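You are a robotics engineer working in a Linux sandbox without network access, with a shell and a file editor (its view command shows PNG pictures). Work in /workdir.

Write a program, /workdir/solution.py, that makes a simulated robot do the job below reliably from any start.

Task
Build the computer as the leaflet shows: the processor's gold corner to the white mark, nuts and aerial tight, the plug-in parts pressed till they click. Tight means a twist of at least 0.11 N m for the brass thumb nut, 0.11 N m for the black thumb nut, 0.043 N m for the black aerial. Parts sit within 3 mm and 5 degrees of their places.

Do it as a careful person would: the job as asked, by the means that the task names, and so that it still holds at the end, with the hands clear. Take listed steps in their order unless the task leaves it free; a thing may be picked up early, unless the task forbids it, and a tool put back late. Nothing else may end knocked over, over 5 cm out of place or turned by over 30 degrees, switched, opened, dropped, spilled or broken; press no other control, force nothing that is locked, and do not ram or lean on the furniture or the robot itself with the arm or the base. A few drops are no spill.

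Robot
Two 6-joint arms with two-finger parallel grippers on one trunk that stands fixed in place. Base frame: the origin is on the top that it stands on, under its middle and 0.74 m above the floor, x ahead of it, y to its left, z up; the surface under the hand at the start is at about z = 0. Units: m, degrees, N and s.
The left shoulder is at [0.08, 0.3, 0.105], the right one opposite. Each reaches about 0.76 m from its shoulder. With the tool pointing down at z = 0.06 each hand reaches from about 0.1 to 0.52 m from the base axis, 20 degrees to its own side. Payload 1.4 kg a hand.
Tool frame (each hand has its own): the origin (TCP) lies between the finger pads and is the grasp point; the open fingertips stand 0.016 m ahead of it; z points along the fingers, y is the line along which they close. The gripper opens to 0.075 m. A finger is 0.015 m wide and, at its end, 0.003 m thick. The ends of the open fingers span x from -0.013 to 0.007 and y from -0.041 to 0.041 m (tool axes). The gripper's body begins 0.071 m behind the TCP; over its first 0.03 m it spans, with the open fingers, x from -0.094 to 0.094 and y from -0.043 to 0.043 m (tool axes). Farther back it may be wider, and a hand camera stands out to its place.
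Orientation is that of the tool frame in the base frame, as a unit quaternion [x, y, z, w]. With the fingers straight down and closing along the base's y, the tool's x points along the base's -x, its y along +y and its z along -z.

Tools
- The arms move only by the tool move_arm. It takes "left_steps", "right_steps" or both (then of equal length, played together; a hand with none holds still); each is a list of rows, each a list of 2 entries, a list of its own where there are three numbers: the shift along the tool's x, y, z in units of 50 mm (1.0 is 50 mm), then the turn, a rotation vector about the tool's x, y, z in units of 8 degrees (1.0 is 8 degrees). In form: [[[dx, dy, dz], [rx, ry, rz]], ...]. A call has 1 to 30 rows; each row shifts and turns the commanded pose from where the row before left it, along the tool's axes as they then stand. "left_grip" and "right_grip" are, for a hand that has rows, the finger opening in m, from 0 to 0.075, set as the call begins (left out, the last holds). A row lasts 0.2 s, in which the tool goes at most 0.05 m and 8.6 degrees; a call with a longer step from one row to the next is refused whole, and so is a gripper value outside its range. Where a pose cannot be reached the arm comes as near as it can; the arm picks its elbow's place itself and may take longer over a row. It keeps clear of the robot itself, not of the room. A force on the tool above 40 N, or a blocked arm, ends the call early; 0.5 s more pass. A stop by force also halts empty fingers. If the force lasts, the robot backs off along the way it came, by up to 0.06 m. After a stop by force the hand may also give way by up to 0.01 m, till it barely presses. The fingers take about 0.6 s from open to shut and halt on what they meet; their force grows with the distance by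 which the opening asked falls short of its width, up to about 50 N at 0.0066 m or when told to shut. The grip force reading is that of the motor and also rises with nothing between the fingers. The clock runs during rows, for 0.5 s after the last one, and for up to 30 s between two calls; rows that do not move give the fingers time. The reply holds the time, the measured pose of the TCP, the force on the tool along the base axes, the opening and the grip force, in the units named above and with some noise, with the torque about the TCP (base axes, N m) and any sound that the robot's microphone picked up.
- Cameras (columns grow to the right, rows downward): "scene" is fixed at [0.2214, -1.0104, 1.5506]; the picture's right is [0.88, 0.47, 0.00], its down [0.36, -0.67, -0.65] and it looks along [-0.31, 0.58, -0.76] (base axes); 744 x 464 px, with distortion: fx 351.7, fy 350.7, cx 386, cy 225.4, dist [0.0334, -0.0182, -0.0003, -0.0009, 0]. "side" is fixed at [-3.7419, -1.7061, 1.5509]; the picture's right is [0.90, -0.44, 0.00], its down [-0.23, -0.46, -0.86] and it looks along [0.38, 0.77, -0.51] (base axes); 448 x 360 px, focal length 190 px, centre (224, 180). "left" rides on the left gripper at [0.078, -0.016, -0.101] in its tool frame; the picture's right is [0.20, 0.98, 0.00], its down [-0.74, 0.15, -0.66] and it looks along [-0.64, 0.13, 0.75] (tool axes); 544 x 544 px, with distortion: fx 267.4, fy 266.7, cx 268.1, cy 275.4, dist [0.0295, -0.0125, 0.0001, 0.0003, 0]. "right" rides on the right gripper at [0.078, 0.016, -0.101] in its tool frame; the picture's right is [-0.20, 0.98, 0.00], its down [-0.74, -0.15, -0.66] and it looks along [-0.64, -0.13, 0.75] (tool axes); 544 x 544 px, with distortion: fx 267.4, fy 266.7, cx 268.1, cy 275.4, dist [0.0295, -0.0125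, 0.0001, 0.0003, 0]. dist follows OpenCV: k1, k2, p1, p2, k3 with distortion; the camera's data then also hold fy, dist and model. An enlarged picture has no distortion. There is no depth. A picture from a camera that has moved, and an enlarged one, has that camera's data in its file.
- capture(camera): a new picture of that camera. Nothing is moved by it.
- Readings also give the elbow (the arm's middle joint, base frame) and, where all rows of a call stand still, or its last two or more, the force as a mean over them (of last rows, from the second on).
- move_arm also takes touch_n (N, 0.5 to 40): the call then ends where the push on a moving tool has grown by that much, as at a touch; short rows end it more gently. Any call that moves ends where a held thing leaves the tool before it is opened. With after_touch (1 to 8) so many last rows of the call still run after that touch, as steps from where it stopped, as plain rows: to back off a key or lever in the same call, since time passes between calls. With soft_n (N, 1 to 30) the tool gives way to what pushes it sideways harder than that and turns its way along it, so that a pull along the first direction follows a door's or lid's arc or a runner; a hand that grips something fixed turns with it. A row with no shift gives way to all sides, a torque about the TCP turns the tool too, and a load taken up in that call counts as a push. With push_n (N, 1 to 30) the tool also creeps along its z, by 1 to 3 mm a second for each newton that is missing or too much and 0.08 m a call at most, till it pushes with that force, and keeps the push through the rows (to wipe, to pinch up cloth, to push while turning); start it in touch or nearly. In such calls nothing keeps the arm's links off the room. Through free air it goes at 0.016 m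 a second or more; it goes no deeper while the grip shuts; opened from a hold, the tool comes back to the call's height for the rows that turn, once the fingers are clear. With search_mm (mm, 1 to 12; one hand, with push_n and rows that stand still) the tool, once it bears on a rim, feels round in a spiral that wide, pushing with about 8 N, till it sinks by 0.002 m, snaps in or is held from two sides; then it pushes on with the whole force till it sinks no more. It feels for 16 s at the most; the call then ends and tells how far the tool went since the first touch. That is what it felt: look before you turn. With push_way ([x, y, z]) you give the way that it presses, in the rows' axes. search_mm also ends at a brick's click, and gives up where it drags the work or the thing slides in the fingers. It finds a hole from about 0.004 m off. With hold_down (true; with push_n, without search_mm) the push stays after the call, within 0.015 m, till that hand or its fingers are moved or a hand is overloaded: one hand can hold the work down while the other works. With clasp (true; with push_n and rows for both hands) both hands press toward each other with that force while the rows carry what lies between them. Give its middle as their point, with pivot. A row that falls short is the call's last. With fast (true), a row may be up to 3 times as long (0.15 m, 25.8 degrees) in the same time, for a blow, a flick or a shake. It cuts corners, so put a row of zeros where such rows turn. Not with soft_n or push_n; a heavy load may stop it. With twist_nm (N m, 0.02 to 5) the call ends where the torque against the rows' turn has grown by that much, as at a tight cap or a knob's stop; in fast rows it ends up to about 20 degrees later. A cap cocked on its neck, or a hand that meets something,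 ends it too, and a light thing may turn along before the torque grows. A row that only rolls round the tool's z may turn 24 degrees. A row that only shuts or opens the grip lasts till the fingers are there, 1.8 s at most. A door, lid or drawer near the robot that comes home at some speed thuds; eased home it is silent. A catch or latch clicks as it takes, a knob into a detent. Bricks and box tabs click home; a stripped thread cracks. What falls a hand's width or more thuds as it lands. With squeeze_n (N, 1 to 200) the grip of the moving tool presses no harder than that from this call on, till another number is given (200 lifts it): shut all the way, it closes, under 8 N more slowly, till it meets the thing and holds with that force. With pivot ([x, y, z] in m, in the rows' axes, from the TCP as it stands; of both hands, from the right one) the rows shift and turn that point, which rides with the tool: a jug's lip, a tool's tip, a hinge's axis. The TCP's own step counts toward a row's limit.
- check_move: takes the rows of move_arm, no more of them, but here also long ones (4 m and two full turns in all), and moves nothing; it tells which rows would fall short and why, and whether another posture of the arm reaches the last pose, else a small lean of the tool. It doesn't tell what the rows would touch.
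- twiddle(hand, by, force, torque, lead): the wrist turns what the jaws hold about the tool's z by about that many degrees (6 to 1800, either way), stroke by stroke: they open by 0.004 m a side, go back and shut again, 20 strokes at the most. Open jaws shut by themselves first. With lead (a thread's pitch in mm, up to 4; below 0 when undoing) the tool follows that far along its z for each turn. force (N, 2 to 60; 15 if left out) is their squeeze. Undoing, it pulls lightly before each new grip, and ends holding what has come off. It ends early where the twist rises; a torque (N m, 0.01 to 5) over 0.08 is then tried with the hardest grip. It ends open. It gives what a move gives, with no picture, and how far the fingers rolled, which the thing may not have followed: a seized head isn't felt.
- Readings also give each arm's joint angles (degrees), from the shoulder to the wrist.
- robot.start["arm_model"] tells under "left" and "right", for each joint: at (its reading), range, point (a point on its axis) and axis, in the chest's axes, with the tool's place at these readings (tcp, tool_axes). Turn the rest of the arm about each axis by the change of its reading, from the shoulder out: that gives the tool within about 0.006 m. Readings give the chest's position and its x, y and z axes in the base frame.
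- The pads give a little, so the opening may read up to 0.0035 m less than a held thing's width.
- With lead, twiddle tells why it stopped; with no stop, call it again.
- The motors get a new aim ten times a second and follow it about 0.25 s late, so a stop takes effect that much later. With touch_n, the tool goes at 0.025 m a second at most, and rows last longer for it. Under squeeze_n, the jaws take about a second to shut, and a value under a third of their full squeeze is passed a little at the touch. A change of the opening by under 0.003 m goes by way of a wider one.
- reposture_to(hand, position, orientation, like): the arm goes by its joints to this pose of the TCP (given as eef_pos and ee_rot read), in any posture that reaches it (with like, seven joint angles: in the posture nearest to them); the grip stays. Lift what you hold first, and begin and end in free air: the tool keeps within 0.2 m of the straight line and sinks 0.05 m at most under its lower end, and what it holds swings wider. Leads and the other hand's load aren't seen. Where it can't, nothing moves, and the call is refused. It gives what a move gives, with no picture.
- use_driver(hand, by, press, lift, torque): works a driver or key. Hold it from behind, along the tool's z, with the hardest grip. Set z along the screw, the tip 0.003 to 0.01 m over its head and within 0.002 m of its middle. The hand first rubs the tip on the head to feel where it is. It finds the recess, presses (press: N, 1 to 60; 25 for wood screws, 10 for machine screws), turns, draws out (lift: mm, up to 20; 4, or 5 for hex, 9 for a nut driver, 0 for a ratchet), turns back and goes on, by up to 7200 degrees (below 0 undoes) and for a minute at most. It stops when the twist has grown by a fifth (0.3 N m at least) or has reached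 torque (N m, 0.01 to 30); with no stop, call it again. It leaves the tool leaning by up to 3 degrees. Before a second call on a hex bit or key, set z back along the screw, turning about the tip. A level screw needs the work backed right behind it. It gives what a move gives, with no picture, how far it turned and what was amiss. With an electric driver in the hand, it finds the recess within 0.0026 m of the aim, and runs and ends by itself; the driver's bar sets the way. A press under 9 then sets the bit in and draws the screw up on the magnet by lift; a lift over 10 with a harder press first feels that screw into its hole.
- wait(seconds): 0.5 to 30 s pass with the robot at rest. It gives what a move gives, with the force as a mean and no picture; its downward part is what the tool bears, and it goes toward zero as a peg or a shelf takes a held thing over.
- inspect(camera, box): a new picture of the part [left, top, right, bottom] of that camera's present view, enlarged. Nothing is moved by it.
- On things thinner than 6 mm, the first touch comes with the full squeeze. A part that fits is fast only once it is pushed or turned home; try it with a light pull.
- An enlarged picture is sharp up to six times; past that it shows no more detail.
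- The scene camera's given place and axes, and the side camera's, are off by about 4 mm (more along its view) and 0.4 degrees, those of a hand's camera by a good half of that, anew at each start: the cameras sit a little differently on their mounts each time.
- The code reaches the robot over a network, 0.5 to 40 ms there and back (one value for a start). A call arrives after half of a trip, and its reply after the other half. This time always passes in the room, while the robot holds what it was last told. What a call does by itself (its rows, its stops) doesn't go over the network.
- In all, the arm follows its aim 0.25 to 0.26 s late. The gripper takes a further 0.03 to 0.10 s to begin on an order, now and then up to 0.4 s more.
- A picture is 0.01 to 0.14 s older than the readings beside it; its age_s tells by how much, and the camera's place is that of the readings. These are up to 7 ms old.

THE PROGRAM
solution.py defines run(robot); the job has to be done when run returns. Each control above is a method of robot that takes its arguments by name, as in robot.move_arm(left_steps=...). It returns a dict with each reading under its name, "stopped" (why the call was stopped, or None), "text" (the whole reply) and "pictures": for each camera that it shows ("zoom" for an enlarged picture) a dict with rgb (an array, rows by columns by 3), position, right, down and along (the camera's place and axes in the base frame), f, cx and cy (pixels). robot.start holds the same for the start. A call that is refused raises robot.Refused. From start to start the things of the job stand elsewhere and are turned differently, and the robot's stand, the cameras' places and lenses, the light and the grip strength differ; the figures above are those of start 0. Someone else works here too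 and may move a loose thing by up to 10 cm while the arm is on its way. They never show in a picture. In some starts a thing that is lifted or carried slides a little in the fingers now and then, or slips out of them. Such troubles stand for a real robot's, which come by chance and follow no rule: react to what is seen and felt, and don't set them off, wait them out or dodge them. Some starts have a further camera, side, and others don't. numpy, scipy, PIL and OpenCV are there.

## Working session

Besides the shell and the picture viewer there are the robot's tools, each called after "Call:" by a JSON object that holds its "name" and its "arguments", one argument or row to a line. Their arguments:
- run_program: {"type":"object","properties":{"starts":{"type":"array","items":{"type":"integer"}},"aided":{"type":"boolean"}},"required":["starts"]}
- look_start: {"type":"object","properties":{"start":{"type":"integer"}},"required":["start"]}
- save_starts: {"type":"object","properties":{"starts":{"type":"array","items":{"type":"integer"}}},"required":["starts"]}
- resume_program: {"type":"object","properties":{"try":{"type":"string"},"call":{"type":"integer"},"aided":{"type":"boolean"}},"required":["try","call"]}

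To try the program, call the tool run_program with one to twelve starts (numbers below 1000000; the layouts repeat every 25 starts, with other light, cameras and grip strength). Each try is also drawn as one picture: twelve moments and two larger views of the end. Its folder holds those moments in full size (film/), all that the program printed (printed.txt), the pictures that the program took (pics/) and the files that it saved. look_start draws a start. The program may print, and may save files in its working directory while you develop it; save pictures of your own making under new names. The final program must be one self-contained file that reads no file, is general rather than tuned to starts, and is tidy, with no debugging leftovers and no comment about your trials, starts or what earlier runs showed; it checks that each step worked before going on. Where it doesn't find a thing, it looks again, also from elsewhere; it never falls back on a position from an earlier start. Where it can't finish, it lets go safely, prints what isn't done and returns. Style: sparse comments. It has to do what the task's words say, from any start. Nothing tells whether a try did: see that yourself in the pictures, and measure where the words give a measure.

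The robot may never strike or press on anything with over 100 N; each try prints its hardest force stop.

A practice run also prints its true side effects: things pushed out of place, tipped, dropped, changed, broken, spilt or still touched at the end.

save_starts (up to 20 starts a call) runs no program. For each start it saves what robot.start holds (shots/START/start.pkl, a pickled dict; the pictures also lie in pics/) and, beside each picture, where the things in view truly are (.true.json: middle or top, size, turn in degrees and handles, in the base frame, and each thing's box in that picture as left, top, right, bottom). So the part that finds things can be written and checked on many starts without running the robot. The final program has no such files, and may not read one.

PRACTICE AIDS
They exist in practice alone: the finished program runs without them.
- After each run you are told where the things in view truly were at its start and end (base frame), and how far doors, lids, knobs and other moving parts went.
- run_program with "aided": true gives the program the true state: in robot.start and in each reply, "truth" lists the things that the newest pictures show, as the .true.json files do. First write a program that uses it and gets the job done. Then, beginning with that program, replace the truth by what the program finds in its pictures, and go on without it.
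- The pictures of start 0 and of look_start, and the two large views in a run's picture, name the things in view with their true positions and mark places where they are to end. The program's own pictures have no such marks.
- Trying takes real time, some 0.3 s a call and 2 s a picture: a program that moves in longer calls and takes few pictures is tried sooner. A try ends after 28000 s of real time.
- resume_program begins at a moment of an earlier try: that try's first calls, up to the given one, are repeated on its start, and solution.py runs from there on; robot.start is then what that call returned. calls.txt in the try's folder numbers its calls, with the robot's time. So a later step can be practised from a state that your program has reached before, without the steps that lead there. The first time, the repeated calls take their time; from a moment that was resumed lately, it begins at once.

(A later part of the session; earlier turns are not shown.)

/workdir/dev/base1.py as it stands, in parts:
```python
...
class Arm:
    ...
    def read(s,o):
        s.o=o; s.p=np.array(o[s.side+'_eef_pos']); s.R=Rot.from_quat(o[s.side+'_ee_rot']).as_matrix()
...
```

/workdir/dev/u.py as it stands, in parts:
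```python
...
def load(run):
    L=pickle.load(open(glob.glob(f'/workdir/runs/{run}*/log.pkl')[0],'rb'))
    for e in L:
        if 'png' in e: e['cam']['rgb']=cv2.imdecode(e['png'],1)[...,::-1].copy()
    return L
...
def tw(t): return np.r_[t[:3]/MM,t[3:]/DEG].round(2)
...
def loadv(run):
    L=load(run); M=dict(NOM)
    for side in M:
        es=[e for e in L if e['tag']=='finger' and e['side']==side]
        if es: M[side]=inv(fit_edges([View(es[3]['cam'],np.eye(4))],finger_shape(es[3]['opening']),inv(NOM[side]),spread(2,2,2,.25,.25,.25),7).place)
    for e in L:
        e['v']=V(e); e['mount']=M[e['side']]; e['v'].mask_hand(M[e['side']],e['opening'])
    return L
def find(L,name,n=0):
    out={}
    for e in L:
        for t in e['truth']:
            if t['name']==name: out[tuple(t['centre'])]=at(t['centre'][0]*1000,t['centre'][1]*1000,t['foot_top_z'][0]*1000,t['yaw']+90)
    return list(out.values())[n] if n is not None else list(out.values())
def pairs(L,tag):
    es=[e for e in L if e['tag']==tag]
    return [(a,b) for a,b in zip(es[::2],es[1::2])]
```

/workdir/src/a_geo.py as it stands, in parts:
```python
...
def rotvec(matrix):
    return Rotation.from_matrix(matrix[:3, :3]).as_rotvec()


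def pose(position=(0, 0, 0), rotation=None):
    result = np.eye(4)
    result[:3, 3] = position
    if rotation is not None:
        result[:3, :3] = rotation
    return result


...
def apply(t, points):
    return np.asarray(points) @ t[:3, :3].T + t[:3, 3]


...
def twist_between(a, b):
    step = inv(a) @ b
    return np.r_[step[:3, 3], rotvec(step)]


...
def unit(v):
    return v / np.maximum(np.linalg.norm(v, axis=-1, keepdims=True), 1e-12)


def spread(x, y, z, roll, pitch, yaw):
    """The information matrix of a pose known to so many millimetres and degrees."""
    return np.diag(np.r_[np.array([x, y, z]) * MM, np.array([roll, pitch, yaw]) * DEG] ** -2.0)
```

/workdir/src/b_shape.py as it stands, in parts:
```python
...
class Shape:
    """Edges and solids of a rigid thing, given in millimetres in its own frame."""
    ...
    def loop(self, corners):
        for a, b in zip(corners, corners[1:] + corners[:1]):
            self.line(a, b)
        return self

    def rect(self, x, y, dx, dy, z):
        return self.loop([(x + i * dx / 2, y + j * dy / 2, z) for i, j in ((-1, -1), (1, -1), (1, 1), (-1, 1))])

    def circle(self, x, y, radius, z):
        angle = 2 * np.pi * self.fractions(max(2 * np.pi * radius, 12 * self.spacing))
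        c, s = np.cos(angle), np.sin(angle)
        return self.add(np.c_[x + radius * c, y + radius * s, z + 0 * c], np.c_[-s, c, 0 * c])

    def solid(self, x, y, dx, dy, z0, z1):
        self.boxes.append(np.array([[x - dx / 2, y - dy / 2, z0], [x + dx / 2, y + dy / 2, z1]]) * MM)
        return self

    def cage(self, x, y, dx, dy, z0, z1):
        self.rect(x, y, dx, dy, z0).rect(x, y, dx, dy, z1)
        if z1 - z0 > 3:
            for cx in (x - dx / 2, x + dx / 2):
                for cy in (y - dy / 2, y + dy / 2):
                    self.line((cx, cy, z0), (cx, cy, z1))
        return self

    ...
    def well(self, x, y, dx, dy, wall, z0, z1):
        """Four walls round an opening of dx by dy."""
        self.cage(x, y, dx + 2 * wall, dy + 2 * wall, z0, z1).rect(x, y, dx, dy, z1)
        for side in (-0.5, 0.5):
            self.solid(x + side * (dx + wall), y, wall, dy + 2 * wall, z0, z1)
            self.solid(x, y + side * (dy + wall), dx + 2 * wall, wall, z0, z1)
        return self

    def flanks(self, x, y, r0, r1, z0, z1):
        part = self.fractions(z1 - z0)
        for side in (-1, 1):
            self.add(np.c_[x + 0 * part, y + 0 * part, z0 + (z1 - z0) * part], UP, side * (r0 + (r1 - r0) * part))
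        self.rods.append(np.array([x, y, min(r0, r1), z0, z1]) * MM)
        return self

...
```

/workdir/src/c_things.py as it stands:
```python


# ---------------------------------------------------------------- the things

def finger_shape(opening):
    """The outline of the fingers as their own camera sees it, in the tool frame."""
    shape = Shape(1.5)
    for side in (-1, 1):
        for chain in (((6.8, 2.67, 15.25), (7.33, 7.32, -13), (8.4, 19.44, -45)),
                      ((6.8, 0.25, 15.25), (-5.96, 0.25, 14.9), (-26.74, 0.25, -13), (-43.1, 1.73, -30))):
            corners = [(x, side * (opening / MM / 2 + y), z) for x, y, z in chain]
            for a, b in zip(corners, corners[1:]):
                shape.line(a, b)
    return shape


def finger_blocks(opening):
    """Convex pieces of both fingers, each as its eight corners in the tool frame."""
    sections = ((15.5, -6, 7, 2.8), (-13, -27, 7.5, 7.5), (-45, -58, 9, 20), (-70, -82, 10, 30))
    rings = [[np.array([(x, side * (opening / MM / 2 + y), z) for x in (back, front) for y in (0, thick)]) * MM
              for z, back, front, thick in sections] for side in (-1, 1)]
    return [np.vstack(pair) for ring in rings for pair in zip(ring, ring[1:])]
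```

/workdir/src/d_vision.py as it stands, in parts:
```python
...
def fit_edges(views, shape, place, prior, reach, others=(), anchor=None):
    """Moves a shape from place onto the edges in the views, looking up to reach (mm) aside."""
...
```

View /workdir/tmp/a.png

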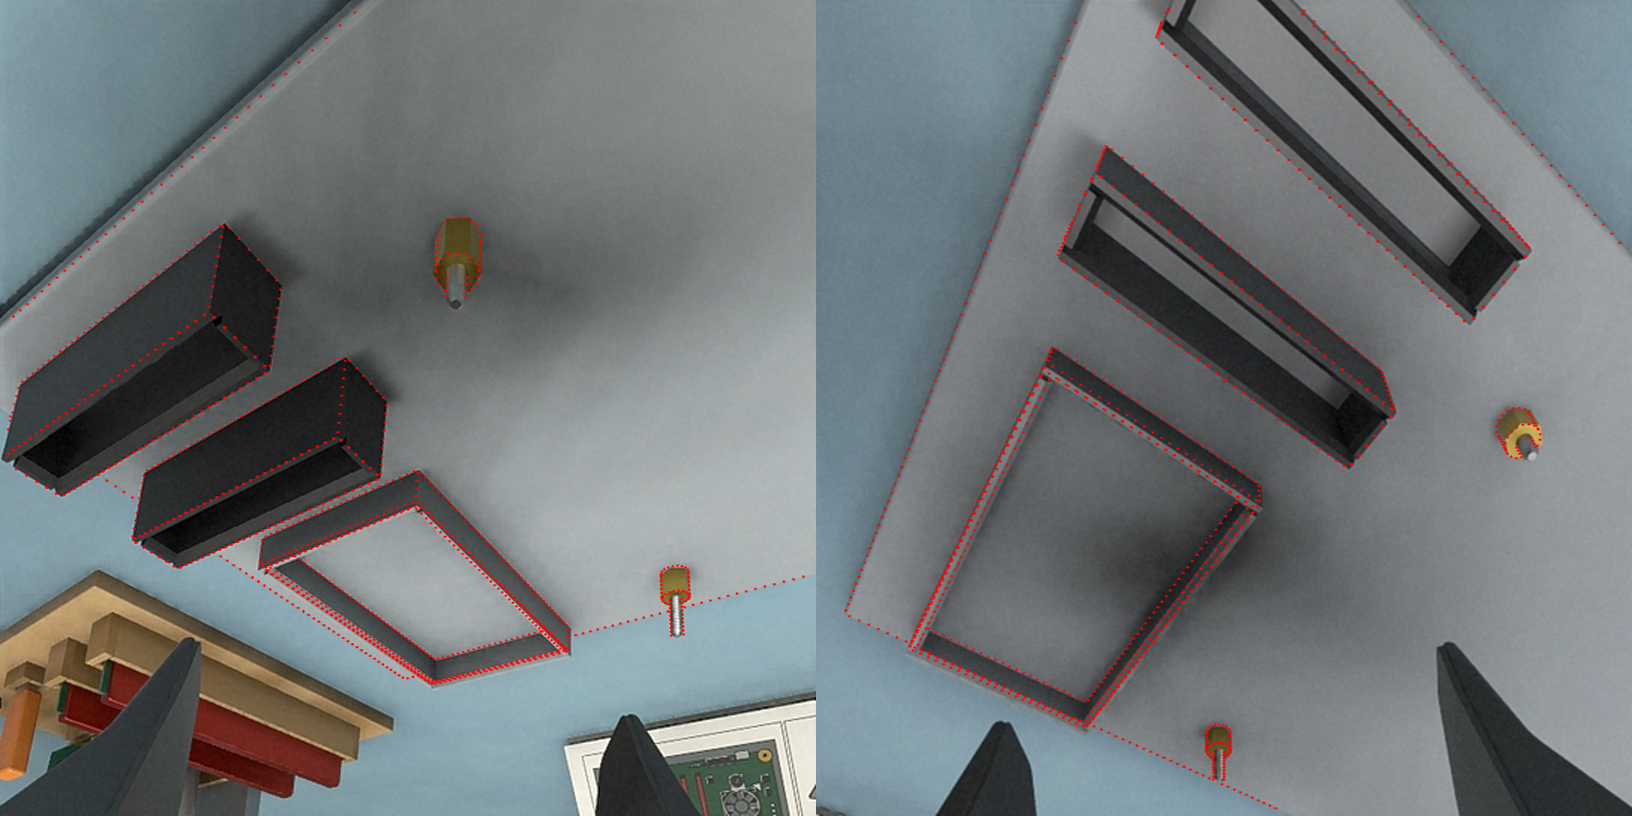

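```bash
cd /workdir && cat >> src/c_things.py <<'E'


BOARD_HOLES = ((-77, 77), (77, -77), (77, 77), (-60, -77))


def frame_shape():
    shape = Shape(3).rect(0, 0, 200, 300, 4).solid(0, 0, 199, 299, 0, 3.7)
    for x in (-80, -42):
        shape.well(x, -98, 13.3, 73.8, 1.45, 4, 27.3)
    shape.cage(42, -98, 100.6, 60.6, 4, 14.5)
    for side in (-1, 1):
        shape.solid(42 + side * 49.3, -98, 2, 60.6, 4, 14.5).solid(42, -98 + side * 29.3, 100.6, 2, 4, 14.5)
    shape.spacing = 1.5
    for (x, y), top in zip(BOARD_HOLES, (30, 30, 20, 20)):
        shape.rod(x, y + 55, 4.3, 4, 13.5).flanks(x, y + 55, 1.9, 1.9, 13.5, top)
    return shape


def board_shape():
    shape = Shape(2.5).rect(0, 0, 170, 170, 0).solid(0, 0, 170, 170, -1.6, 0)
    for x, y in BOARD_HOLES:
        shape.circle(x, y, 2.75, 0)
    for x, y, dx, dy in ((-40, 71, 12, 12), (-18, 71, 14, 8), (-50, -12, 10, 10), (30, -12, 16, 8), (0, -73, 40, 8)):
        shape.rect(x, y, dx + 0.5, dy + 0.5, 0.6)
    shape.loop([(-34.2, 62.2, 0), (-19.7, 62.2, 0), (-34.2, 47.7, 0)])
    shape.box(0, 28, 43.8, 43.8, 0, 5.3).rect(0, 28, 32.3, 32.3, 5.4)
    for x in (-43, 43):
        shape.rod(x, 28, 3.4, 0, 37).flanks(x, 28, 1.9, 1.9, 37, 52)
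    for y in (-30, -55):
        shape.box(3.2, y, 138, 8.4, 0, 6)
    shape.box(-76, 8, 8.35, 46.8, 0, 9.15).box(72, 16, 23.7, 61.4, 0, 23.5).box(72, 30, 11.2, 18.7, 23.5, 32.8)
    for k in range(5):
        shape.circle(4 + 9 * k, 74, 2.73, 7.5)
    return shape.flanks(72, -2, 2.75, 2.75, 27, 33)
E
cat > dev/obs.py <<'E'
from u import *
import sys
out=[]
FS,BS=frame_shape(),board_shape()
for run in ['008_start1','008_start4','008_start20']:
    L=loadv(run); idx={id(e):i for i,e in enumerate(L)}
    for tag,S,P in (('frame',FS,at(350,0,0)),('board',BS,find(L,'main board')@at(z=1.6))):
        for a,b in pairs(L,tag):
            fs=[]
            for dx,dy in ((0,0),(8,8),(8,-8),(-8,8),(-8,-8)):
                f=fit_edges([a['v']],S,P@at(dx,dy),spread(10,10,2,.5,.5,.5),15);f=fit_edges([a['v']],S,f.place,spread(10,10,10,2,2,2),8);f=fit_edges([a['v']],S,f.place,spread(10,10,10,2,2,2),4); fs.append(f)
            f=max(fs,key=lambda f:f.share)
            f=fit_edges([a['v'],b['v']],S,f.place,spread(10,10,10,4,4,4),2)
            i=idx[id(a)]; prev=[e for e in L[:i] if e['side']==a['side']][-1]
            out.append(dict(run=run,tag=tag,side=a['side'],q=np.radians(a['q'])[[0,1,3,4,5,6]],qprev=np.radians(prev['q'])[[0,1,3,4,5,6]],tool=pose(a['p'],a['R']),cam=a['v'].camera,rel=inv(a['v'].camera)@f.place,P=P,info=f.info,share=f.share,mount=a['mount']))
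            print(run,tag,a['side'],round(f.share,2),tw(twist_between(pose(a['p'],a['R']),P@inv(out[-1]['rel'])@inv(a['mount']))),np.round(np.degrees(out[-1]['q'])))
pickle.dump(out,open('/workdir/tmp/obs.pkl','wb'))
E
cd dev; python obs.py
```

```text
008_start1 frame left 0.9 [-6.66  2.97  7.73 -2.14 -2.06  1.1 ] [ 46.  23.  67.  84. 100.  95.]
008_start1 frame left 0.89 [-0.84  7.64  8.05 -3.01 -0.27  1.17] [46. 28. 61. 82. 97. 45.]
008_start1 frame left 0.91 [ 4.35  7.17  6.51 -2.49  1.88  0.87] [46. 34. 51. 85. 90.  1.]
008_start1 frame left 0.89 [ 9.64  7.35  7.73 -2.1   1.86  1.3 ] [ 46.  -7. 111.  41.  90.   1.]
008_start1 frame left 0.87 [ 7.53  0.59  5.15 -0.48  3.32  0.5 ] [ 44.  28.  61.  81.  79. -45.]
008_start1 frame left 0.88 [ 6.95 -3.34  5.86  1.69  3.03  0.35] [ 47.  25.  66.  83.  80. -83.]
008_start1 frame left 0.89 [-6.86  3.22 10.72 -1.71 -2.85  1.1 ] [ 53.  35.  56.  86. 100. 103.]
008_start1 frame left 0.92 [-0.48  7.97  9.92 -3.25 -0.62  1.31] [53. 37. 53. 78. 98. 53.]
008_start1 frame left 0.83 [ 5.15  8.41  9.26 -2.93  1.68  1.05] [54. 47. 37. 83. 92.  9.]
008_start1 frame left 0.86 [ 9.57  9.14  9.47 -2.64  1.58  1.5 ] [ 58.   8. 100.  39.  97.  10.]
008_start1 frame left 0.76 [ 7.88  2.62  7.93 -0.57  3.58  0.86] [ 54.  44.  40.  83.  81. -35.]
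008_start1 frame left 0.86 [ 8.98 -3.07  8.09  1.35  3.64  0.54] [ 57.  40.  50.  82.  81. -72.]
008_start1 frame right 0.89 [ 4.89 -0.05  4.99 -0.87 -1.44 -1.09] [45. 24. 66. 85. 99. 95.]
008_start1 frame right 0.86 [ 2.99  3.93  5.2   0.55 -1.71 -1.23] [46. 28. 60. 83. 97. 45.]
008_start1 frame right 0.9 [-2.11  3.38  4.37  1.49 -0.46 -1.22] [46. 34. 51. 86. 90.  1.]
008_start1 frame right 0.87 [ 1.74  2.78  3.21  1.24 -0.92 -1.58] [ 46.  -7. 110.  42.  90.   1.]
008_start1 frame right 0.93 [-3.64  1.1   5.71  1.44  0.22 -1.69] [ 44.  28.  60.  82.  79. -45.]
008_start1 frame right 0.92 [-3.25 -1.43  5.72  1.04  1.13 -1.5 ] [ 47.  25.  65.  83.  80. -83.]
008_start1 frame right 0.82 [ 4.72  0.32  3.98 -0.9  -1.47 -1.2 ] [ 37.  16.  84.  80. 100.  86.]
008_start1 frame right 0.92 [ 1.86  2.41  4.28  0.44 -1.77 -1.22] [37. 17. 83. 73. 96. 36.]
008_start1 frame right 0.92 [-0.72  1.29  4.61  1.38 -0.85 -1.29] [39. 18. 82. 71. 89. -6.]
008_start1 frame right 0.84 [ 1.42  3.01  3.41  1.22 -1.12 -1.85] [ 36. -18. 122.  42.  85.  -8.]
008_start1 frame right 0.79 [-1.18 -0.37  5.61  1.36  0.16 -1.43] [ 38.  13.  87.  70.  79. -51.]
008_start1 frame right 0.91 [-1.93 -1.54  5.96  1.35  0.82 -1.29] [ 42.  17.  82.  80.  80. -88.]
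008_start1 board left 0.95 [ 0.28  2.29  0.9  -1.91  1.54  0.58] [ 6. 28. 59. 87. 91.  5.]
008_start1 board left 0.91 [ 2.93  3.02  3.96 -1.87  1.68  0.7 ] [  9. -16. 116.  46.  95.   7.]
008_start1 board left 0.93 [ 0.08  1.69  1.89 -2.56 -0.56  1.25] [  9.  14.  79.  79. 102.  57.]
008_start1 board left 0.96 [-0.89  1.38  2.37 -1.41 -2.08  1.07] [  5.  14.  79.  86. 100. 105.]
008_start1 board left 0.95 [ 1.22 -0.94  1.64 -0.03  2.6   0.42] [  5.  15.  78.  77.  80. -44.]
008_start1 board left 0.95 [ 1.82 -1.26  1.09  1.6   1.68  0.17] [  9.  16.  76.  85.  80. -90.]
008_start1 board left 0.97 [-0.9  -1.35  4.1   2.32  0.67 -0.18] [ -12.   13.   85.   85.   56. -117.]
008_start4 frame left 0.88 [ 6.46  0.08  1.39  1.85  1.87 -2.54] [45. 24. 67. 85. 99. 95.]
008_start4 frame left 0.88 [ 5.26 -5.48  3.11  2.36 -0.53 -2.17] [46. 28. 60. 82. 97. 45.]
008_start4 frame left 0.87 [ 0.34 -7.78  5.19  1.02 -2.31 -1.8 ] [46. 34. 50. 86. 90.  1.]
008_start4 frame left 0.85 [ 1.78 -8.28  0.19  1.02 -2.42 -1.35] [ 46.  -7. 110.  42.  90.   1.]
008_start4 frame left 0.81 [-5.39 -7.21  5.3  -1.43 -2.27 -1.57] [ 44.  28.  60.  81.  79. -46.]
008_start4 frame left 0.86 [-8.07 -2.14  5.8  -2.6  -0.9  -1.81] [ 47.  26.  64.  83.  80. -83.]
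008_start4 frame left 0.83 [ 7.52 -0.44  3.82  1.3   1.78 -2.44] [ 53.  36.  55.  86.  99. 103.]
008_start4 frame left 0.88 [ 6.41 -6.37  4.47  2.04 -0.26 -2.09] [53. 37. 53. 79. 98. 53.]
008_start4 frame left 0.84 [ 1.33 -7.69  7.1   1.17 -2.09 -1.89] [54. 47. 36. 85. 92.  9.]
008_start4 frame left 0.82 [ 2.83 -9.93  2.8   1.06 -1.8  -1.48] [58.  7. 99. 40. 97. 10.]
008_start4 frame left 0.72 [-3.69 -8.27  7.5  -1.19 -2.66 -1.26] [ 54.  45.  38.  85.  81. -36.]
008_start4 frame left 0.77 [-7.83 -2.33  7.85 -2.12 -0.6  -1.6 ] [ 57.  40.  48.  83.  80. -73.]
008_start4 frame right 0.88 [ 0.38 -2.48  8.15  1.09 -1.47 -1.79] [ 46.  23.  67.  84. 100.  96.]
008_start4 frame right 0.84 [ 0.94 -1.87  7.71  1.74 -0.1  -1.94] [46. 27. 61. 82. 97. 45.]
008_start4 frame right 0.9 [ 0.7  -1.37  6.94  1.55  1.04 -1.94] [46. 34. 51. 85. 90.  1.]
008_start4 frame right 0.86 [ 5.56 -2.88  6.98  1.21  0.97 -2.17] [ 46.  -7. 111.  41.  90.   1.]
008_start4 frame right 0.9 [ 1.46 -1.47  7.22  0.03  1.4  -1.81] [ 44.  28.  60.  82.  79. -46.]
008_start4 frame right 0.91 [ 1.02  0.05  7.35 -0.6   1.26 -1.69] [ 47.  26.  64.  83.  80. -83.]
008_start4 frame right 0.81 [ 1.67 -1.89  6.57  0.87 -1.37 -1.93] [ 37.  15.  85.  79. 100.  86.]
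008_start4 frame right 0.92 [ 0.43 -1.82  6.24  1.63 -0.09 -1.8 ] [37. 16. 83. 73. 96. 37.]
008_start4 frame right 0.87 [ 1.36 -2.92  6.17  1.13  1.07 -1.74] [39. 18. 82. 71. 89. -6.]
008_start4 frame right 0.84 [ 5.11 -1.05  6.9   0.84  0.83 -2.21] [ 36. -18. 123.  41.  85.  -8.]
008_start4 frame right 0.8 [ 3.05 -1.8   6.03  0.2   1.25 -1.51] [ 38.  13.  87.  70.  78. -52.]
008_start4 frame right 0.88 [ 2.22 -0.87  7.03 -0.31  0.63 -1.41] [ 42.  18.  82.  80.  80. -88.]
008_start4 board left 0.94 [-0.27 -0.15 -1.05  1.85 -2.63 -2.16] [ 3. 21. 69. 84. 90.  3.]
008_start4 board left 0.9 [-2.21 -1.99 -6.14  1.49 -2.46 -2.06] [  7. -22. 120.  47.  94.   5.]
008_start4 board left 0.93 [ 0.44 -1.07 -2.47  2.87  0.23 -2.59] [  7.   9.  85.  78. 102.  55.]
008_start4 board left 0.95 [-0.2  -0.66 -3.5   1.66  2.79 -2.33] [  3.   9.  85.  85. 100. 103.]
008_start4 board left 0.93 [-0.89 -2.04 -2.39 -1.02 -3.3  -1.59] [  3.  10.  84.  76.  79. -46.]
008_start4 board left 0.93 [-1.78 -1.9  -1.69 -3.27 -1.89 -1.77] [  7.  11.  83.  84.  80. -93.]
008_start20 frame left 0.87 [-3.69  2.24  4.72 -1.09 -0.92  1.68] [45. 24. 66. 85. 99. 96.]
008_start20 frame left 0.89 [ 0.25  4.77  5.64 -1.8  -0.35  1.83] [45. 28. 60. 82. 97. 45.]
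008_start20 frame left 0.89 [ 2.93  4.47  4.86 -1.81  0.9   1.64] [46. 34. 50. 86. 90.  1.]
008_start20 frame left 0.88 [ 6.    4.95  5.88 -1.59  0.97  1.77] [ 46.  -7. 111.  41.  91.   1.]
008_start20 frame left 0.82 [ 4.13  0.02  4.07 -0.77  2.06  1.37] [ 43.  28.  60.  81.  79. -46.]
008_start20 frame left 0.89 [ 2.98 -1.44  4.69  0.58  2.32  1.26] [ 46.  26.  64.  83.  80. -83.]
008_start20 frame left 0.85 [-3.77  2.31  6.83 -0.8  -1.46  1.73] [ 53.  36.  54.  87. 100. 103.]
008_start20 frame left 0.89 [ 0.45  4.73  6.83 -1.97 -0.52  1.83] [53. 37. 53. 78. 98. 53.]
008_start20 frame left 0.82 [ 3.14  5.26  6.46 -1.99  0.74  1.69] [54. 47. 35. 85. 92.  9.]
008_start20 frame left 0.84 [ 5.43  5.29  7.28 -1.91  0.75  1.94] [57.  8. 99. 39. 97. 10.]
008_start20 frame left 0.75 [ 3.72  1.47  6.14 -0.81  2.22  1.65] [ 54.  46.  37.  85.  81. -35.]
008_start20 frame left 0.8 [ 4.25 -1.14  6.85  0.05  2.6   1.51] [ 57.  40.  49.  82.  81. -73.]
008_start20 frame right 0.89 [ 5.3  -0.39  3.86 -0.58  0.9   0.51] [ 46.  24.  66.  85. 100.  95.]
008_start20 frame right 0.84 [ 3.81  3.9   4.51 -0.87 -0.06  0.36] [46. 28. 60. 82. 97. 45.]
008_start20 frame right 0.91 [ 0.03  5.3   5.8  -0.32 -0.87  0.3 ] [46. 34. 51. 85. 90.  1.]
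008_start20 frame right 0.87 [ 2.69  4.51  2.44 -0.48 -0.86 -0.  ] [ 46.  -7. 111.  41.  90.   1.]
008_start20 frame right 0.93 [-2.64  2.92  6.03  0.17 -1.21  0.05] [ 44.  28.  60.  81.  79. -45.]
008_start20 frame right 0.9 [-3.57  0.84  6.55  1.16 -0.82  0.19] [ 47.  26.  64.  84.  80. -83.]
008_start20 frame right 0.82 [ 5.86  0.02  3.44 -1.03  0.61  0.59] [ 37.  16.  84.  80. 100.  86.]
008_start20 frame right 0.91 [ 2.79  2.83  4.39 -0.83 -0.35  0.6 ] [37. 17. 83. 73. 96. 37.]
008_start20 frame right 0.89 [ 0.21  2.69  4.89 -0.54 -0.99  0.51] [39. 18. 82. 71. 89. -6.]
008_start20 frame right 0.83 [ 2.14  5.15  2.52 -0.43 -1.32 -0.29] [ 36. -18. 122.  42.  85.  -8.]
008_start20 frame right 0.78 [-1.49  2.12  4.64  0.58 -1.15  0.  ] [ 38.  13.  88.  70.  78. -51.]
008_start20 frame right 0.89 [-2.51  0.74  6.74  1.42 -1.28  0.4 ] [ 42.  17.  82.  80.  80. -88.]
008_start20 board left 0.92 [ 1.25  1.62  0.51 -1.35  1.    1.71] [ 4. 25. 64. 83. 90.  4.]
008_start20 board left 0.91 [ 1.82  1.85  1.44 -1.13  1.09  1.79] [  7. -15. 116.  44.  94.   5.]
008_start20 board left 0.92 [ 0.77  2.41  0.59 -1.49 -0.32  2.09] [  7.  16.  76.  79. 102.  56.]
008_start20 board left 0.94 [ 0.18  2.97  1.26 -0.71 -1.14  2.15] [  4.  16.  76.  87. 100. 104.]
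008_start20 board left 0.94 [ 0.34 -1.2   1.01 -0.39  1.65  1.8 ] [  3.  17.  75.  78.  79. -46.]
008_start20 board left 0.94 [-0.06 -0.98  0.61  0.6   1.26  1.55] [  7.  18.  73.  86.  80. -92.]
```

```bash
cd /workdir && cat dev/kin0.py | head -30; ./py <<'E'
s=pickle.load(open('/workdir/shots/1/start.pkl','rb'))
for side in ('left','right'):
    m=s['arm_model'][side]
    for k,v in m.items(): print(k,np.array(v).round(4).tolist())
print([k for k in s])
for S in (1,4,20,7):
    s=pickle.load(open(f'/workdir/shots/{S}/start.pkl','rb')); print(s['chest position'],s['chest axes'],s['arm_model']['left']['point'][0],s['arm_model']['right']['point'][0])
E
```

```text
import pickle,numpy as np
from scipy.spatial.transform import Rotation as Rot
from scipy.optimize import least_squares
exec(open('/workdir/dev/base0.py').read())
st=pickle.load(open('/workdir/shots/0/start.pkl','rb'))
def fk(m,q,chest=np.array([0,0,.105])):
    R=np.eye(3);t=np.zeros(3)
    for i in range(7):
        a=np.array(m['axis'][i]); 
        if not a.any(): continue
        p=np.array(m['point'][i]); Ri=Rot.from_rotvec(a/np.linalg.norm(a)*np.radians(q[i]-m['at'][i])).as_matrix()
        t=t+R@(p-Ri@p); R=R@Ri
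    return R@np.array(m['tcp'])+t+chest, R@np.array(m['tool_axes']).T
def ik(m,p,R,q0=None):
    q0=np.array(m['at'] if q0 is None else q0,float)
    def f(q):
        a,b=fk(m,q); return np.r_[(a-p)*10,Rot.from_matrix(b@R.T).as_rotvec(),q[2]]
    r=least_squares(f,q0); return r.x,np.abs(r.fun).max()
if __name__=='__main__':
    m=st['arm_model']['right']
    print(fk(m,[30.4, -5.8, 0.0, 96.7, 34.9, 115.4, 17.4]))
    for r in np.arange(0.08,0.56,0.04):
        print(round(r,2),end=': ')
        for z in [0.01,0.06,0.1,0.13,0.16,0.2]:
            q,e=ik(m,np.array([0.06+r,-0.3,z]),DOWN); print(z,np.round(q[[1,3,4]]).astype(int),'' if e<1e-3 else 'X',end='  ')
        print()
    for s in range(4):
        mm=pickle.load(open(f'/workdir/shots/{s}/start.pkl','rb'))['arm_model']
        for side in mm:
            print(s,side,np.round(fk(mm[side],[0,0,0,90,0,90,0])[0],4),np.round(fk(mm[side],[40,50,0,50,80,90,0])[0],4))
at [0.4, 25.73, 0.0, 76.24, 79.24, 89.71, 0.41]
range [[-148.0, 173.0], [-88.0, 118.0], [0.0, 0.0], [2.0, 175.0], [-88.0, 88.0], [2.0, 178.0], [-118.0, 118.0]]
point [[0.06, 0.3, -0.0409], [0.08, 0.2998, 0.0], [0.08, 0.2998, 0.0], [0.1946, 0.299, 0.2379], [0.4467, 0.2973, 0.2457], [0.4846, 0.2971, 0.1709], [0.4444, 0.2972, 0.1365]]
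axis [[0.0, 0.0, -1.0], [0.0069, 1.0, 0.0], [0.0, 0.0, 0.0], [0.0069, 1.0, 0.0], [0.0069, 1.0, 0.0], [0.9998, -0.0069, -0.0212], [0.0213, 0.0049, 0.9998]]Traceback (most recent call last):
  File "/workdir/dev/_tmp1896.py", line 5, in <module>
    for k,v in m.items(): print(k,np.array(v).round(4).tolist())
                                  ~~~~~~~~~~~~~~~~~^^^
numpy._core._exceptions._UFuncOutputCastingError: Cannot cast ufunc 'multiply' output from dtype('float64') to dtype('bool') with casting rule 'same_kind'
```

```bash
cd /workdir && ./py <<'E'
s=pickle.load(open('/workdir/shots/1/start.pkl','rb'))
m=s['arm_model']['left']
print({k:v for k,v in m.items() if k not in('at','range','point','axis')}); print([k for k in s['arm_model']])
print([k for k in s])
for S in (1,4,20,7):
    s=pickle.load(open(f'/workdir/shots/{S}/start.pkl','rb')); print([s[k] for k in s if 'chest' in k],s['arm_model']['left']['point'][0],s['arm_model']['right']['point'][0])
E
```

```text
{'slides': [False, False, False, False, False, False, False], 'tcp': [0.3976, 0.2965, 0.0064], 'tool_axes': [[-0.9998, -0.0002, 0.0213], [-0.0003, 1.0, -0.0049], [-0.0213, -0.0049, -0.9998]]}
['left', 'right']
['stopped', 'text', 't', 'left_eef_pos', 'left_ee_rot', 'left_contact_force', 'left_ft_torque', 'left_opening', 'left_finger_force', 'left_joint angles', 'left_elbow', 'right_eef_pos', 'right_ee_rot', 'right_contact_force', 'right_ft_torque', 'right_opening', 'right_finger_force', 'right_joint angles', 'right_elbow', 'chest position', 'chest axes', 'pictures', 'arm_model']
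[[-0.0001, 0.0001, 0.1051], [[1.0, 0.0, 0.0], [0.0, 1.0, 0.0], [0.0, 0.0, 1.0]]] [0.06, 0.3, -0.0409] [0.06, -0.3, -0.0409]
[[0.0001, 0.0, 0.1051], [[1.0, 0.0, 0.0], [0.0, 1.0, 0.0], [0.0, 0.0, 1.0]]] [0.06, 0.3, -0.0409] [0.06, -0.3, -0.0409]
[[-0.0, -0.0001, 0.105], [[1.0, 0.0, 0.0], [0.0, 1.0, 0.0], [0.0, 0.0, 1.0]]] [0.06, 0.3, -0.0409] [0.06, -0.3, -0.0409]
[[-0.0002, -0.0001, 0.1053], [[1.0, 0.0, 0.0], [0.0, 1.0, 0.0], [0.0, 0.0, 1.0]]] [0.06, 0.3, -0.0409] [0.06, -0.3, -0.0409]
```

```bash
cd /workdir && cat > src/e_chain.py <<'E'


# ---------------------------------------------------------------- kinematics

MOVING_JOINTS = [0, 1, 3, 4, 5, 6]


class Chain:
    """One arm's joints, as the robot describes them."""

    def __init__(self, model, chest):
        self.home = np.array(model["at"])[MOVING_JOINTS] * DEG
        self.limits = np.array(model["range"])[MOVING_JOINTS] * DEG
        self.points = np.array(model["point"])[MOVING_JOINTS] + chest
        self.axes = unit(np.array(model["axis"])[MOVING_JOINTS])
        self.tool = pose(np.array(model["tcp"]) + chest, Rotation.from_matrix(np.array(model["tool_axes"]).T).as_matrix())

    def links(self, joints):
        """The tool's pose, and each joint's axis and point."""
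        moved, axes, points = np.eye(4), [], []
        for axis, point, angle in zip(self.axes, self.points, joints - self.home):
            axes.append(moved[:3, :3] @ axis)
            points.append(apply(moved, point))
            turn = rot(axis * angle)
            moved = moved @ pose(point - turn @ point, turn)
        return moved @ self.tool, np.array(axes), np.array(points)

    def forward(self, joints):
        return self.links(joints)[0]

    def jacobian(self, joints):
        tool, axes, points = self.links(joints)
        return np.vstack([np.cross(axes, tool[:3, 3] - points).T, axes.T])

    def inverse(self, target, seed=None):
        joints = self.home.copy() if seed is None else seed.copy()
        for _ in range(60):
            tool, axes, points = self.links(joints)
            error = np.r_[target[:3, 3] - tool[:3, 3], cv2.Rodrigues(target[:3, :3] @ tool[:3, :3].T)[0].ravel()]
            if np.abs(error).max() < 2e-5:
                return joints
            jacobian = np.vstack([np.cross(axes, tool[:3, 3] - points).T, axes.T])
            step = jacobian.T @ np.linalg.solve(jacobian @ jacobian.T + 1e-6 * np.eye(6), error)
            joints = joints + step * min(1, 0.3 / np.abs(step).max())
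        return None
E
cat > dev/errfit.py <<'E'
from u import *
from scipy.optimize import least_squares
obs=pickle.load(open('/workdir/tmp/obs.pkl','rb'))
s=pickle.load(open('/workdir/shots/1/start.pkl','rb'))
C={k:Chain(s['arm_model'][k],np.array([0,0,.105])) for k in ('left','right')}
def grav(c,q):
    T,A,P=c.links(q)
    masses=[(1,1.25,(P[1]+P[2])/2),(2,.85,(P[2]+P[3])/2),(3,.46,P[4]),(4,.35,P[5]),(5,.7,apply(T,[0.01,0,-.09]))]
    return np.array([sum(A[j]@np.cross(p-P[j],[0,0,-9.81*m]) for k,m,p in masses if k>=j) for j in range(6)])
keys=sorted({(o['run'],o['side']) for o in obs}); runs=sorted({o['run'] for o in obs})
for o in obs:
    c=C[o['side']]; o['q']=c.inverse(o['tool'],o['q']); o['g']=grav(c,o['q']); o['J']=c.jacobian(o['q']); o['d']=np.sign(o['q']-o['qprev'])
print('g',np.mean([o['g'] for o in obs],0),np.std([o['g'] for o in obs],0))
def fit(use,show=False):
    nf=len(use)
    def res(x,full=False):
        off=x[:36].reshape(6,6); t=x[36]; B=x[37:49].reshape(3,4); Mo=x[49:67].reshape(6,3); co=x[67:].reshape(nf,6); R=[]
        for o in obs:
            k=keys.index((o['run'],o['side'])); feats={'g':o['g'],'d':o['d'],'s':np.tanh(o['g']/.1)}
            dq=(off[k]+sum(co[i]*feats[u] for i,u in enumerate(use)))*DEG
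            P=o['P']@at(z=t) if o['tag']=='frame' else o['P']@at(*B[runs.index(o['run'])])
            T=P@inv(o['rel'])@inv(o['mount']@pose((0,0,0),rot(Mo[k]*DEG))); Tm=C[o['side']].forward(o['q']+dq)
            R.append(np.r_[(T[:3,3]-Tm[:3,3])/MM,rotvec(T[:3,:3]@Tm[:3,:3].T)/DEG])
        R=np.array(R)
        if full: return R,off,t,B,Mo,co
        return np.r_[(R*[1,1,1,3,3,3]).ravel(),B.ravel()*2,Mo.ravel()*3,off.ravel()*.3,co.ravel()*.3]
    r=least_squares(res,np.zeros(67+6*nf),max_nfev=3,diff_step=None); R,off,t,B,Mo,co=res(r.x,True)
    print(use,'rms',R.std(0),'t',t); print(co)
    if show: print(off);print(B);print(Mo)
    return R
fit([]);fit(['g']);fit(['g','d']);R=fit(['g','d','s'],True)
E
cd dev; time python errfit.py
```

```text
g [ 0.     7.555  5.008  0.333  0.009 -0.001] [0.    1.779 0.291 0.235 0.17  0.02 ]
[] rms [2.002 1.768 2.499 0.943 0.588 0.577] t 0.7646551087163662
[]
['g'] rms [1.958 1.76  2.31  0.885 0.585 0.518] t 0.5733874608418044
[[-0.     0.058  0.08  -0.136 -0.012 -0.002]]
['g', 'd'] rms [1.915 1.679 2.249 0.876 0.591 0.523] t 0.5548272334023556
[[ 0.     0.067  0.074 -0.184 -0.014  0.002]
 [-0.087 -0.055  0.033 -0.03  -0.087  0.128]]
['g', 'd', 's'] rms [1.979 1.676 2.224 0.885 0.6   0.526] t 0.48829812740899786
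[[-0.     0.095  0.133 -0.084  0.003  0.003]
 [-0.087 -0.073  0.014 -0.019 -0.087  0.121]
 [-0.    -0.388 -0.024 -0.35  -0.023  0.03 ]]
[[-0.162  0.174  0.191  0.515  1.024 -0.363]
 [ 0.581 -0.076 -0.116 -0.428  0.32  -0.208]
 [ 0.05  -0.092  0.047  0.272  0.735 -0.594]
 [ 0.372 -0.14  -0.046 -0.343 -0.387  0.234]
 [ 0.431 -0.495 -0.223 -0.575 -0.744  0.872]
 [ 0.181  0.241  0.123 -0.063  0.465 -0.511]]
[[-0.059  0.104 -0.127  0.049]
 [ 0.002  0.047 -0.079  0.172]
 [ 0.066 -0.096 -0.076 -0.209]]
[[-0.027  0.08   0.457]
 [-0.173  0.028 -0.309]
 [-0.01  -0.027  0.596]
 [-0.113 -0.015  0.126]
 [-0.189  0.233 -0.545]
 [-0.035  0.057 -0.45 ]]
real	0m33.088s
user	0m33.860s
sys	0m0.120s
```

```bash
cd /workdir/dev && python - <<'E'
s=open('errfit.py').read()
s=s.replace("r=least_squares(res,np.zeros(67+6*nf),max_nfev=3,diff_step=None); R,off,t,B,Mo,co=res(r.x,True)","x=np.zeros(67+6*nf); r0=res(x); J=np.array([(res(x+1e-3*e)-r0)/1e-3 for e in np.eye(len(x))]).T\n    for _ in range(4): x=x-np.linalg.lstsq(J,res(x),rcond=None)[0]\n    R,off,t,B,Mo,co=res(x,True)")
open('errfit.py','w').write(s)
E
time python errfit.py
```

```text
g [ 0.     7.555  5.008  0.333  0.009 -0.001] [0.    1.779 0.291 0.235 0.17  0.02 ]
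[] rms [1.035 1.237 1.67  0.376 0.273 0.189] t 6.873549454823382
[]
['g'] rms [1.024 1.233 1.563 0.352 0.276 0.189] t 6.017965835790836
[[-0.     0.103  0.445 -0.235  0.186  0.025]]
['g', 'd'] rms [0.949 1.13  1.558 0.343 0.281 0.175] t 5.914361919416714
[[-0.     0.108  0.377 -0.161  0.189 -0.122]
 [-0.117 -0.045 -0.01   0.001 -0.072  0.001]]
['g', 'd', 's'] rms [0.928 1.117 1.555 0.343 0.284 0.176] t 5.895045102547907
[[-0.     0.114  0.471 -0.338  1.474 -0.166]
 [-0.127 -0.039 -0.008  0.005 -0.068  0.001]
 [ 0.    -0.903 -1.785  0.206 -0.267  0.003]]
[[ 0.147  1.034 -1.576  1.764  2.09  -0.634]
 [ 1.232 -0.47  -0.024 -1.007  1.313 -0.198]
 [ 0.255  0.367 -1.168  0.918  1.436 -1.082]
 [ 0.386 -0.758  0.341 -1.12  -0.777  0.713]
 [ 0.493 -1.834  1.789 -2.674 -1.266  2.37 ]
 [ 0.511  0.759 -1.147  0.616  1.127 -1.319]]
[[-1.281  2.879  0.782 -0.244]
 [-0.145  1.779  1.174  0.187]
 [ 0.469 -3.488 -1.407 -0.095]]
[[ 0.072 -0.012  0.228]
 [-0.074 -0.147 -0.208]
 [ 0.215 -0.002  0.479]
 [-0.016 -0.162 -0.283]
 [ 0.01   0.28   0.349]
 [-0.048 -0.105 -0.206]]
real	0m9.715s
user	0m10.570s
sys	0m0.084s
```

```bash
cd /workdir/dev && sed -i 's/^fit(\[\]).*/R=fit(["g"],True)\nfor o,r in list(zip(obs,R))[:62]: print(o["run"][-2:],o["side"][0],o["tag"],r.round(1),np.degrees(o["q"]).round())/' errfit.py && python errfit.py
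```

```text
g [ 0.     7.555  5.008  0.333  0.009 -0.001] [0.    1.779 0.291 0.235 0.17  0.02 ]
['g'] rms [1.024 1.233 1.563 0.352 0.276 0.189] t 6.017965835790836
[[-0.     0.103  0.445 -0.235  0.186  0.025]]
[[ 0.076  0.206 -3.23   1.938  2.096 -0.631]
 [ 1.155 -1.297 -1.709 -0.809  1.314 -0.212]
 [ 0.214 -0.461 -2.841  1.102  1.448 -1.078]
 [ 0.31  -1.586 -1.343 -0.924 -0.782  0.701]
 [ 0.41  -2.651  0.12  -2.492 -1.259  2.383]
 [ 0.434 -0.068 -2.832  0.813  1.127 -1.334]]
[[-1.309  3.296  0.805 -0.15 ]
 [-0.143  1.841  1.142  0.201]
 [ 0.427 -3.327 -1.414 -0.052]]
[[ 0.033 -0.015  0.216]
 [-0.102 -0.165 -0.221]
 [ 0.21  -0.006  0.473]
 [-0.04  -0.174 -0.292]
 [-0.036  0.267  0.354]
 [-0.075 -0.124 -0.218]]
t1 l frame [2.1 0.4 2.5 0.1 0.4 0.2] [ 46.  23.  67.  84. 100.  95.]
t1 l frame [ 1.   0.3  0.9  0.1 -0.1 -0. ] [46. 28. 61. 82. 97. 45.]
t1 l frame [ 1.2  0.4  1.3  0.2 -0.2  0.1] [46. 34. 51. 85. 90.  1.]
t1 l frame [ 0.7  0.9 -3.6  0.2 -0.  -0.4] [ 46.  -7. 111.  41.  90.   1.]
t1 l frame [-1.  -0.7  1.7  0.5 -0.3  0.1] [ 44.  28.  61.  81.  79. -45.]
t1 l frame [-0.3 -0.1  1.   0.7 -0.3  0.3] [ 47.  25.  66.  83.  80. -83.]
t1 l frame [ 1.9  0.8  1.5  0.3 -0.2  0.2] [ 53.  35.  55.  86.  99. 103.]
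t1 l frame [ 0.8 -0.   1.1  0.3 -0.2 -0. ] [53. 37. 53. 78. 98. 53.]
t1 l frame [ 1.7  0.8  0.8  0.3 -0.4  0. ] [54. 46. 37. 83. 92.  9.]
t1 l frame [ 1.7  1.9 -3.3  0.3 -0.2 -0.2] [58.  8. 99. 39. 97. 10.]
t1 l frame [ 0.3 -1.2  1.3  0.7 -0.  -0.2] [ 54.  44.  40.  83.  81. -35.]
t1 l frame [ 0.3  0.5  0.6  0.9 -0.6  0.1] [ 57.  39.  51.  82.  81. -72.]
t1 r frame [ 0.   0.1 -0.4 -0.1 -0.2 -0.2] [45. 24. 66. 85. 99. 95.]
t1 r frame [-0.2  0.7 -0.6 -0.2 -0.1 -0.1] [46. 28. 60. 83. 97. 45.]
t1 r frame [ 0.8  0.1  0.7 -0.4  0.3 -0.2] [46. 34. 50. 86. 90.  1.]
t1 r frame [-0.1  0.4  0.7 -0.5 -0.2  0.1] [ 46.  -7. 111.  42.  90.   1.]
t1 r frame [-0.1  0.5  0.1  0.   0.   0.2] [ 44.  28.  60.  82.  79. -45.]
t1 r frame [ 0.2 -0.3 -0.4 -0.1 -0.1 -0. ] [ 47.  25.  65.  83.  80. -83.]
t1 r frame [-1.2  0.7  0.3  0.1 -0.1  0. ] [ 37.  16.  84.  80. 100.  86.]
t1 r frame [-0.4 -0.3  0.3  0.2 -0.2 -0. ] [37. 17. 83. 73. 96. 37.]
t1 r frame [ 0.5 -1.2  0.2  0.1  0.1 -0.1] [39. 18. 82. 71. 89. -6.]
t1 r frame [-1.1  1.3  0.9 -0.3 -0.3  0.4] [ 36. -18. 122.  42.  85.  -8.]
t1 r frame [ 0.7 -0.8 -0.6  0.2  0.2 -0.1] [ 38.  13.  87.  70.  79. -51.]
t1 r frame [-0.2 -0.8 -1.1  0.4  0.  -0.3] [ 42.  17.  82.  80.  80. -88.]
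t1 l board [ 1.4 -0.9  0.8 -0.5 -0.1  0.2] [ 6. 28. 59. 87. 91.  5.]
t1 l board [ 1.4 -0.2 -3.3 -0.6  0.3 -0.1] [  9. -16. 116.  46.  95.   7.]
t1 l board [ 0.6 -1.9 -0.4 -0.3  0.  -0.1] [  9.  14.  79.  79. 102.  57.]
t1 l board [ 0.6 -1.8 -0.1 -0.4  0.1  0. ] [  5.  14.  79.  86. 100. 105.]
t1 l board [ 0.2 -3.  -0.3 -0.3  0.2 -0.1] [  5.  15.  78.  77.  79. -45.]
t1 l board [-0.1 -1.1 -0.1 -0.4  0.1  0.3] [  9.  16.  76.  85.  80. -91.]
t1 l board [ 1.6 -4.   0.3 -0.5  0.2 -0.2] [ -12.   13.   85.   85.   56. -117.]
t4 l frame [-1.   1.5  1.1 -0.5 -0.1  0.3] [45. 23. 67. 85. 99. 95.]
t4 l frame [-1.1  1.4 -0.6 -0.4 -0.1 -0. ] [46. 27. 60. 82. 97. 45.]
t4 l frame [-1.4  1.5 -1.9 -0.3 -0.2 -0.1] [46. 34. 50. 86. 90.  1.]
t4 l frame [-0.6 -0.8  4.1  0.1 -0.5 -0.4] [ 46.  -7. 110.  42.  90.   1.]
t4 l frame [-2.8 -0.4 -0.1  0.  -0.6  0.2] [ 44.  28.  60.  81.  79. -46.]
t4 l frame [-2.4 -0.7 -0.1  0.2 -0.7  0.4] [ 47.  25.  64.  83.  80. -83.]
t4 l frame [-0.5  0.8 -1.8 -0.2 -0.1  0.2] [ 53.  35.  55.  86.  99. 103.]
t4 l frame [-1.1  0.4 -2.4 -0.1 -0.2 -0. ] [53. 37. 53. 79. 98. 53.]
t4 l frame [-1.1  2.5 -4.7 -0.3 -0.4 -0. ] [54. 47. 35. 85. 92.  9.]
t4 l frame [-0.5 -3.1  0.4  0.4 -0.6 -0.3] [58.  7. 99. 40. 97. 10.]
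t4 l frame [-3.6  1.7 -3.7 -0.4 -0.9 -0.1] [ 54.  45.  38.  85.  81. -35.]
t4 l frame [-2.1 -0.3 -2.7  0.7 -1.1  0.3] [ 57.  40.  48.  84.  80. -73.]
t4 r frame [ 0.3 -0.1  0.5 -0.2 -0.1 -0.2] [ 46.  23.  67.  84. 100.  95.]
t4 r frame [ 0.6  0.3  0.6 -0.1  0.1 -0.1] [46. 27. 61. 82. 97. 45.]
t4 r frame [ 0.4  0.7  1.3 -0.3 -0.   0. ] [46. 34. 51. 85. 90.  1.]
t4 r frame [ 0.7 -0.4 -1.7 -0.4  0.   0.3] [ 46.  -7. 111.  41.  90.   1.]
t4 r frame [ 0.3  0.8  1.  -0.   0.2  0.2] [ 44.  28.  60.  81.  79. -46.]
t4 r frame [-0.6  0.2  0.8 -0.1 -0.1 -0. ] [ 47.  26.  65.  83.  80. -83.]
t4 r frame [-0.9  1.2  0.2 -0.1 -0.3 -0. ] [ 37.  15.  85.  79. 100.  86.]
t4 r frame [ 0.5  0.4  0.6 -0.  -0.  -0.1] [37. 16. 83. 73. 96. 37.]
t4 r frame [ 0.8 -0.6  0.5 -0.1  0.2 -0.1] [39. 18. 82. 71. 89. -6.]
t4 r frame [-0.3  1.4 -2.4 -0.2  0.   0.5] [ 36. -18. 123.  41.  85.  -8.]
t4 r frame [ 0.5 -0.6  0.1  0.1  0.1 -0.2] [ 37.  13.  87.  71.  78. -52.]
t4 r frame [ 0.2 -0.4 -0.6  0.5  0.1 -0.4] [ 42.  18.  82.  80.  80. -88.]
t4 l board [-0.3  3.9 -1.6 -0.8 -0.6  0.2] [ 3. 21. 69. 84. 90.  3.]
t4 l board [-0.   1.5  5.7 -0.1 -0.2 -0.2] [  7. -22. 120.  47.  94.   5.]
t4 l board [-0.2  2.   0.1 -0.7 -0.3 -0. ] [  7.   9.  85.  78. 102.  55.]
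t4 l board [-0.3  2.2  1.1 -0.9 -0.4 -0.1] [  3.   9.  85.  85. 100. 103.]
t4 l board [-0.2  2.   0.4 -0.7 -0.6  0.1] [  3.  10.  84.  76.  79. -46.]
t4 l board [-0.6  1.6  0.  -0.8 -0.5  0.3] [  7.  11.  83.  84.  80. -93.]
20 l frame [ 1.5  0.7  2.5 -0.1  0.4  0.1] [45. 24. 66. 85. 99. 96.]
```

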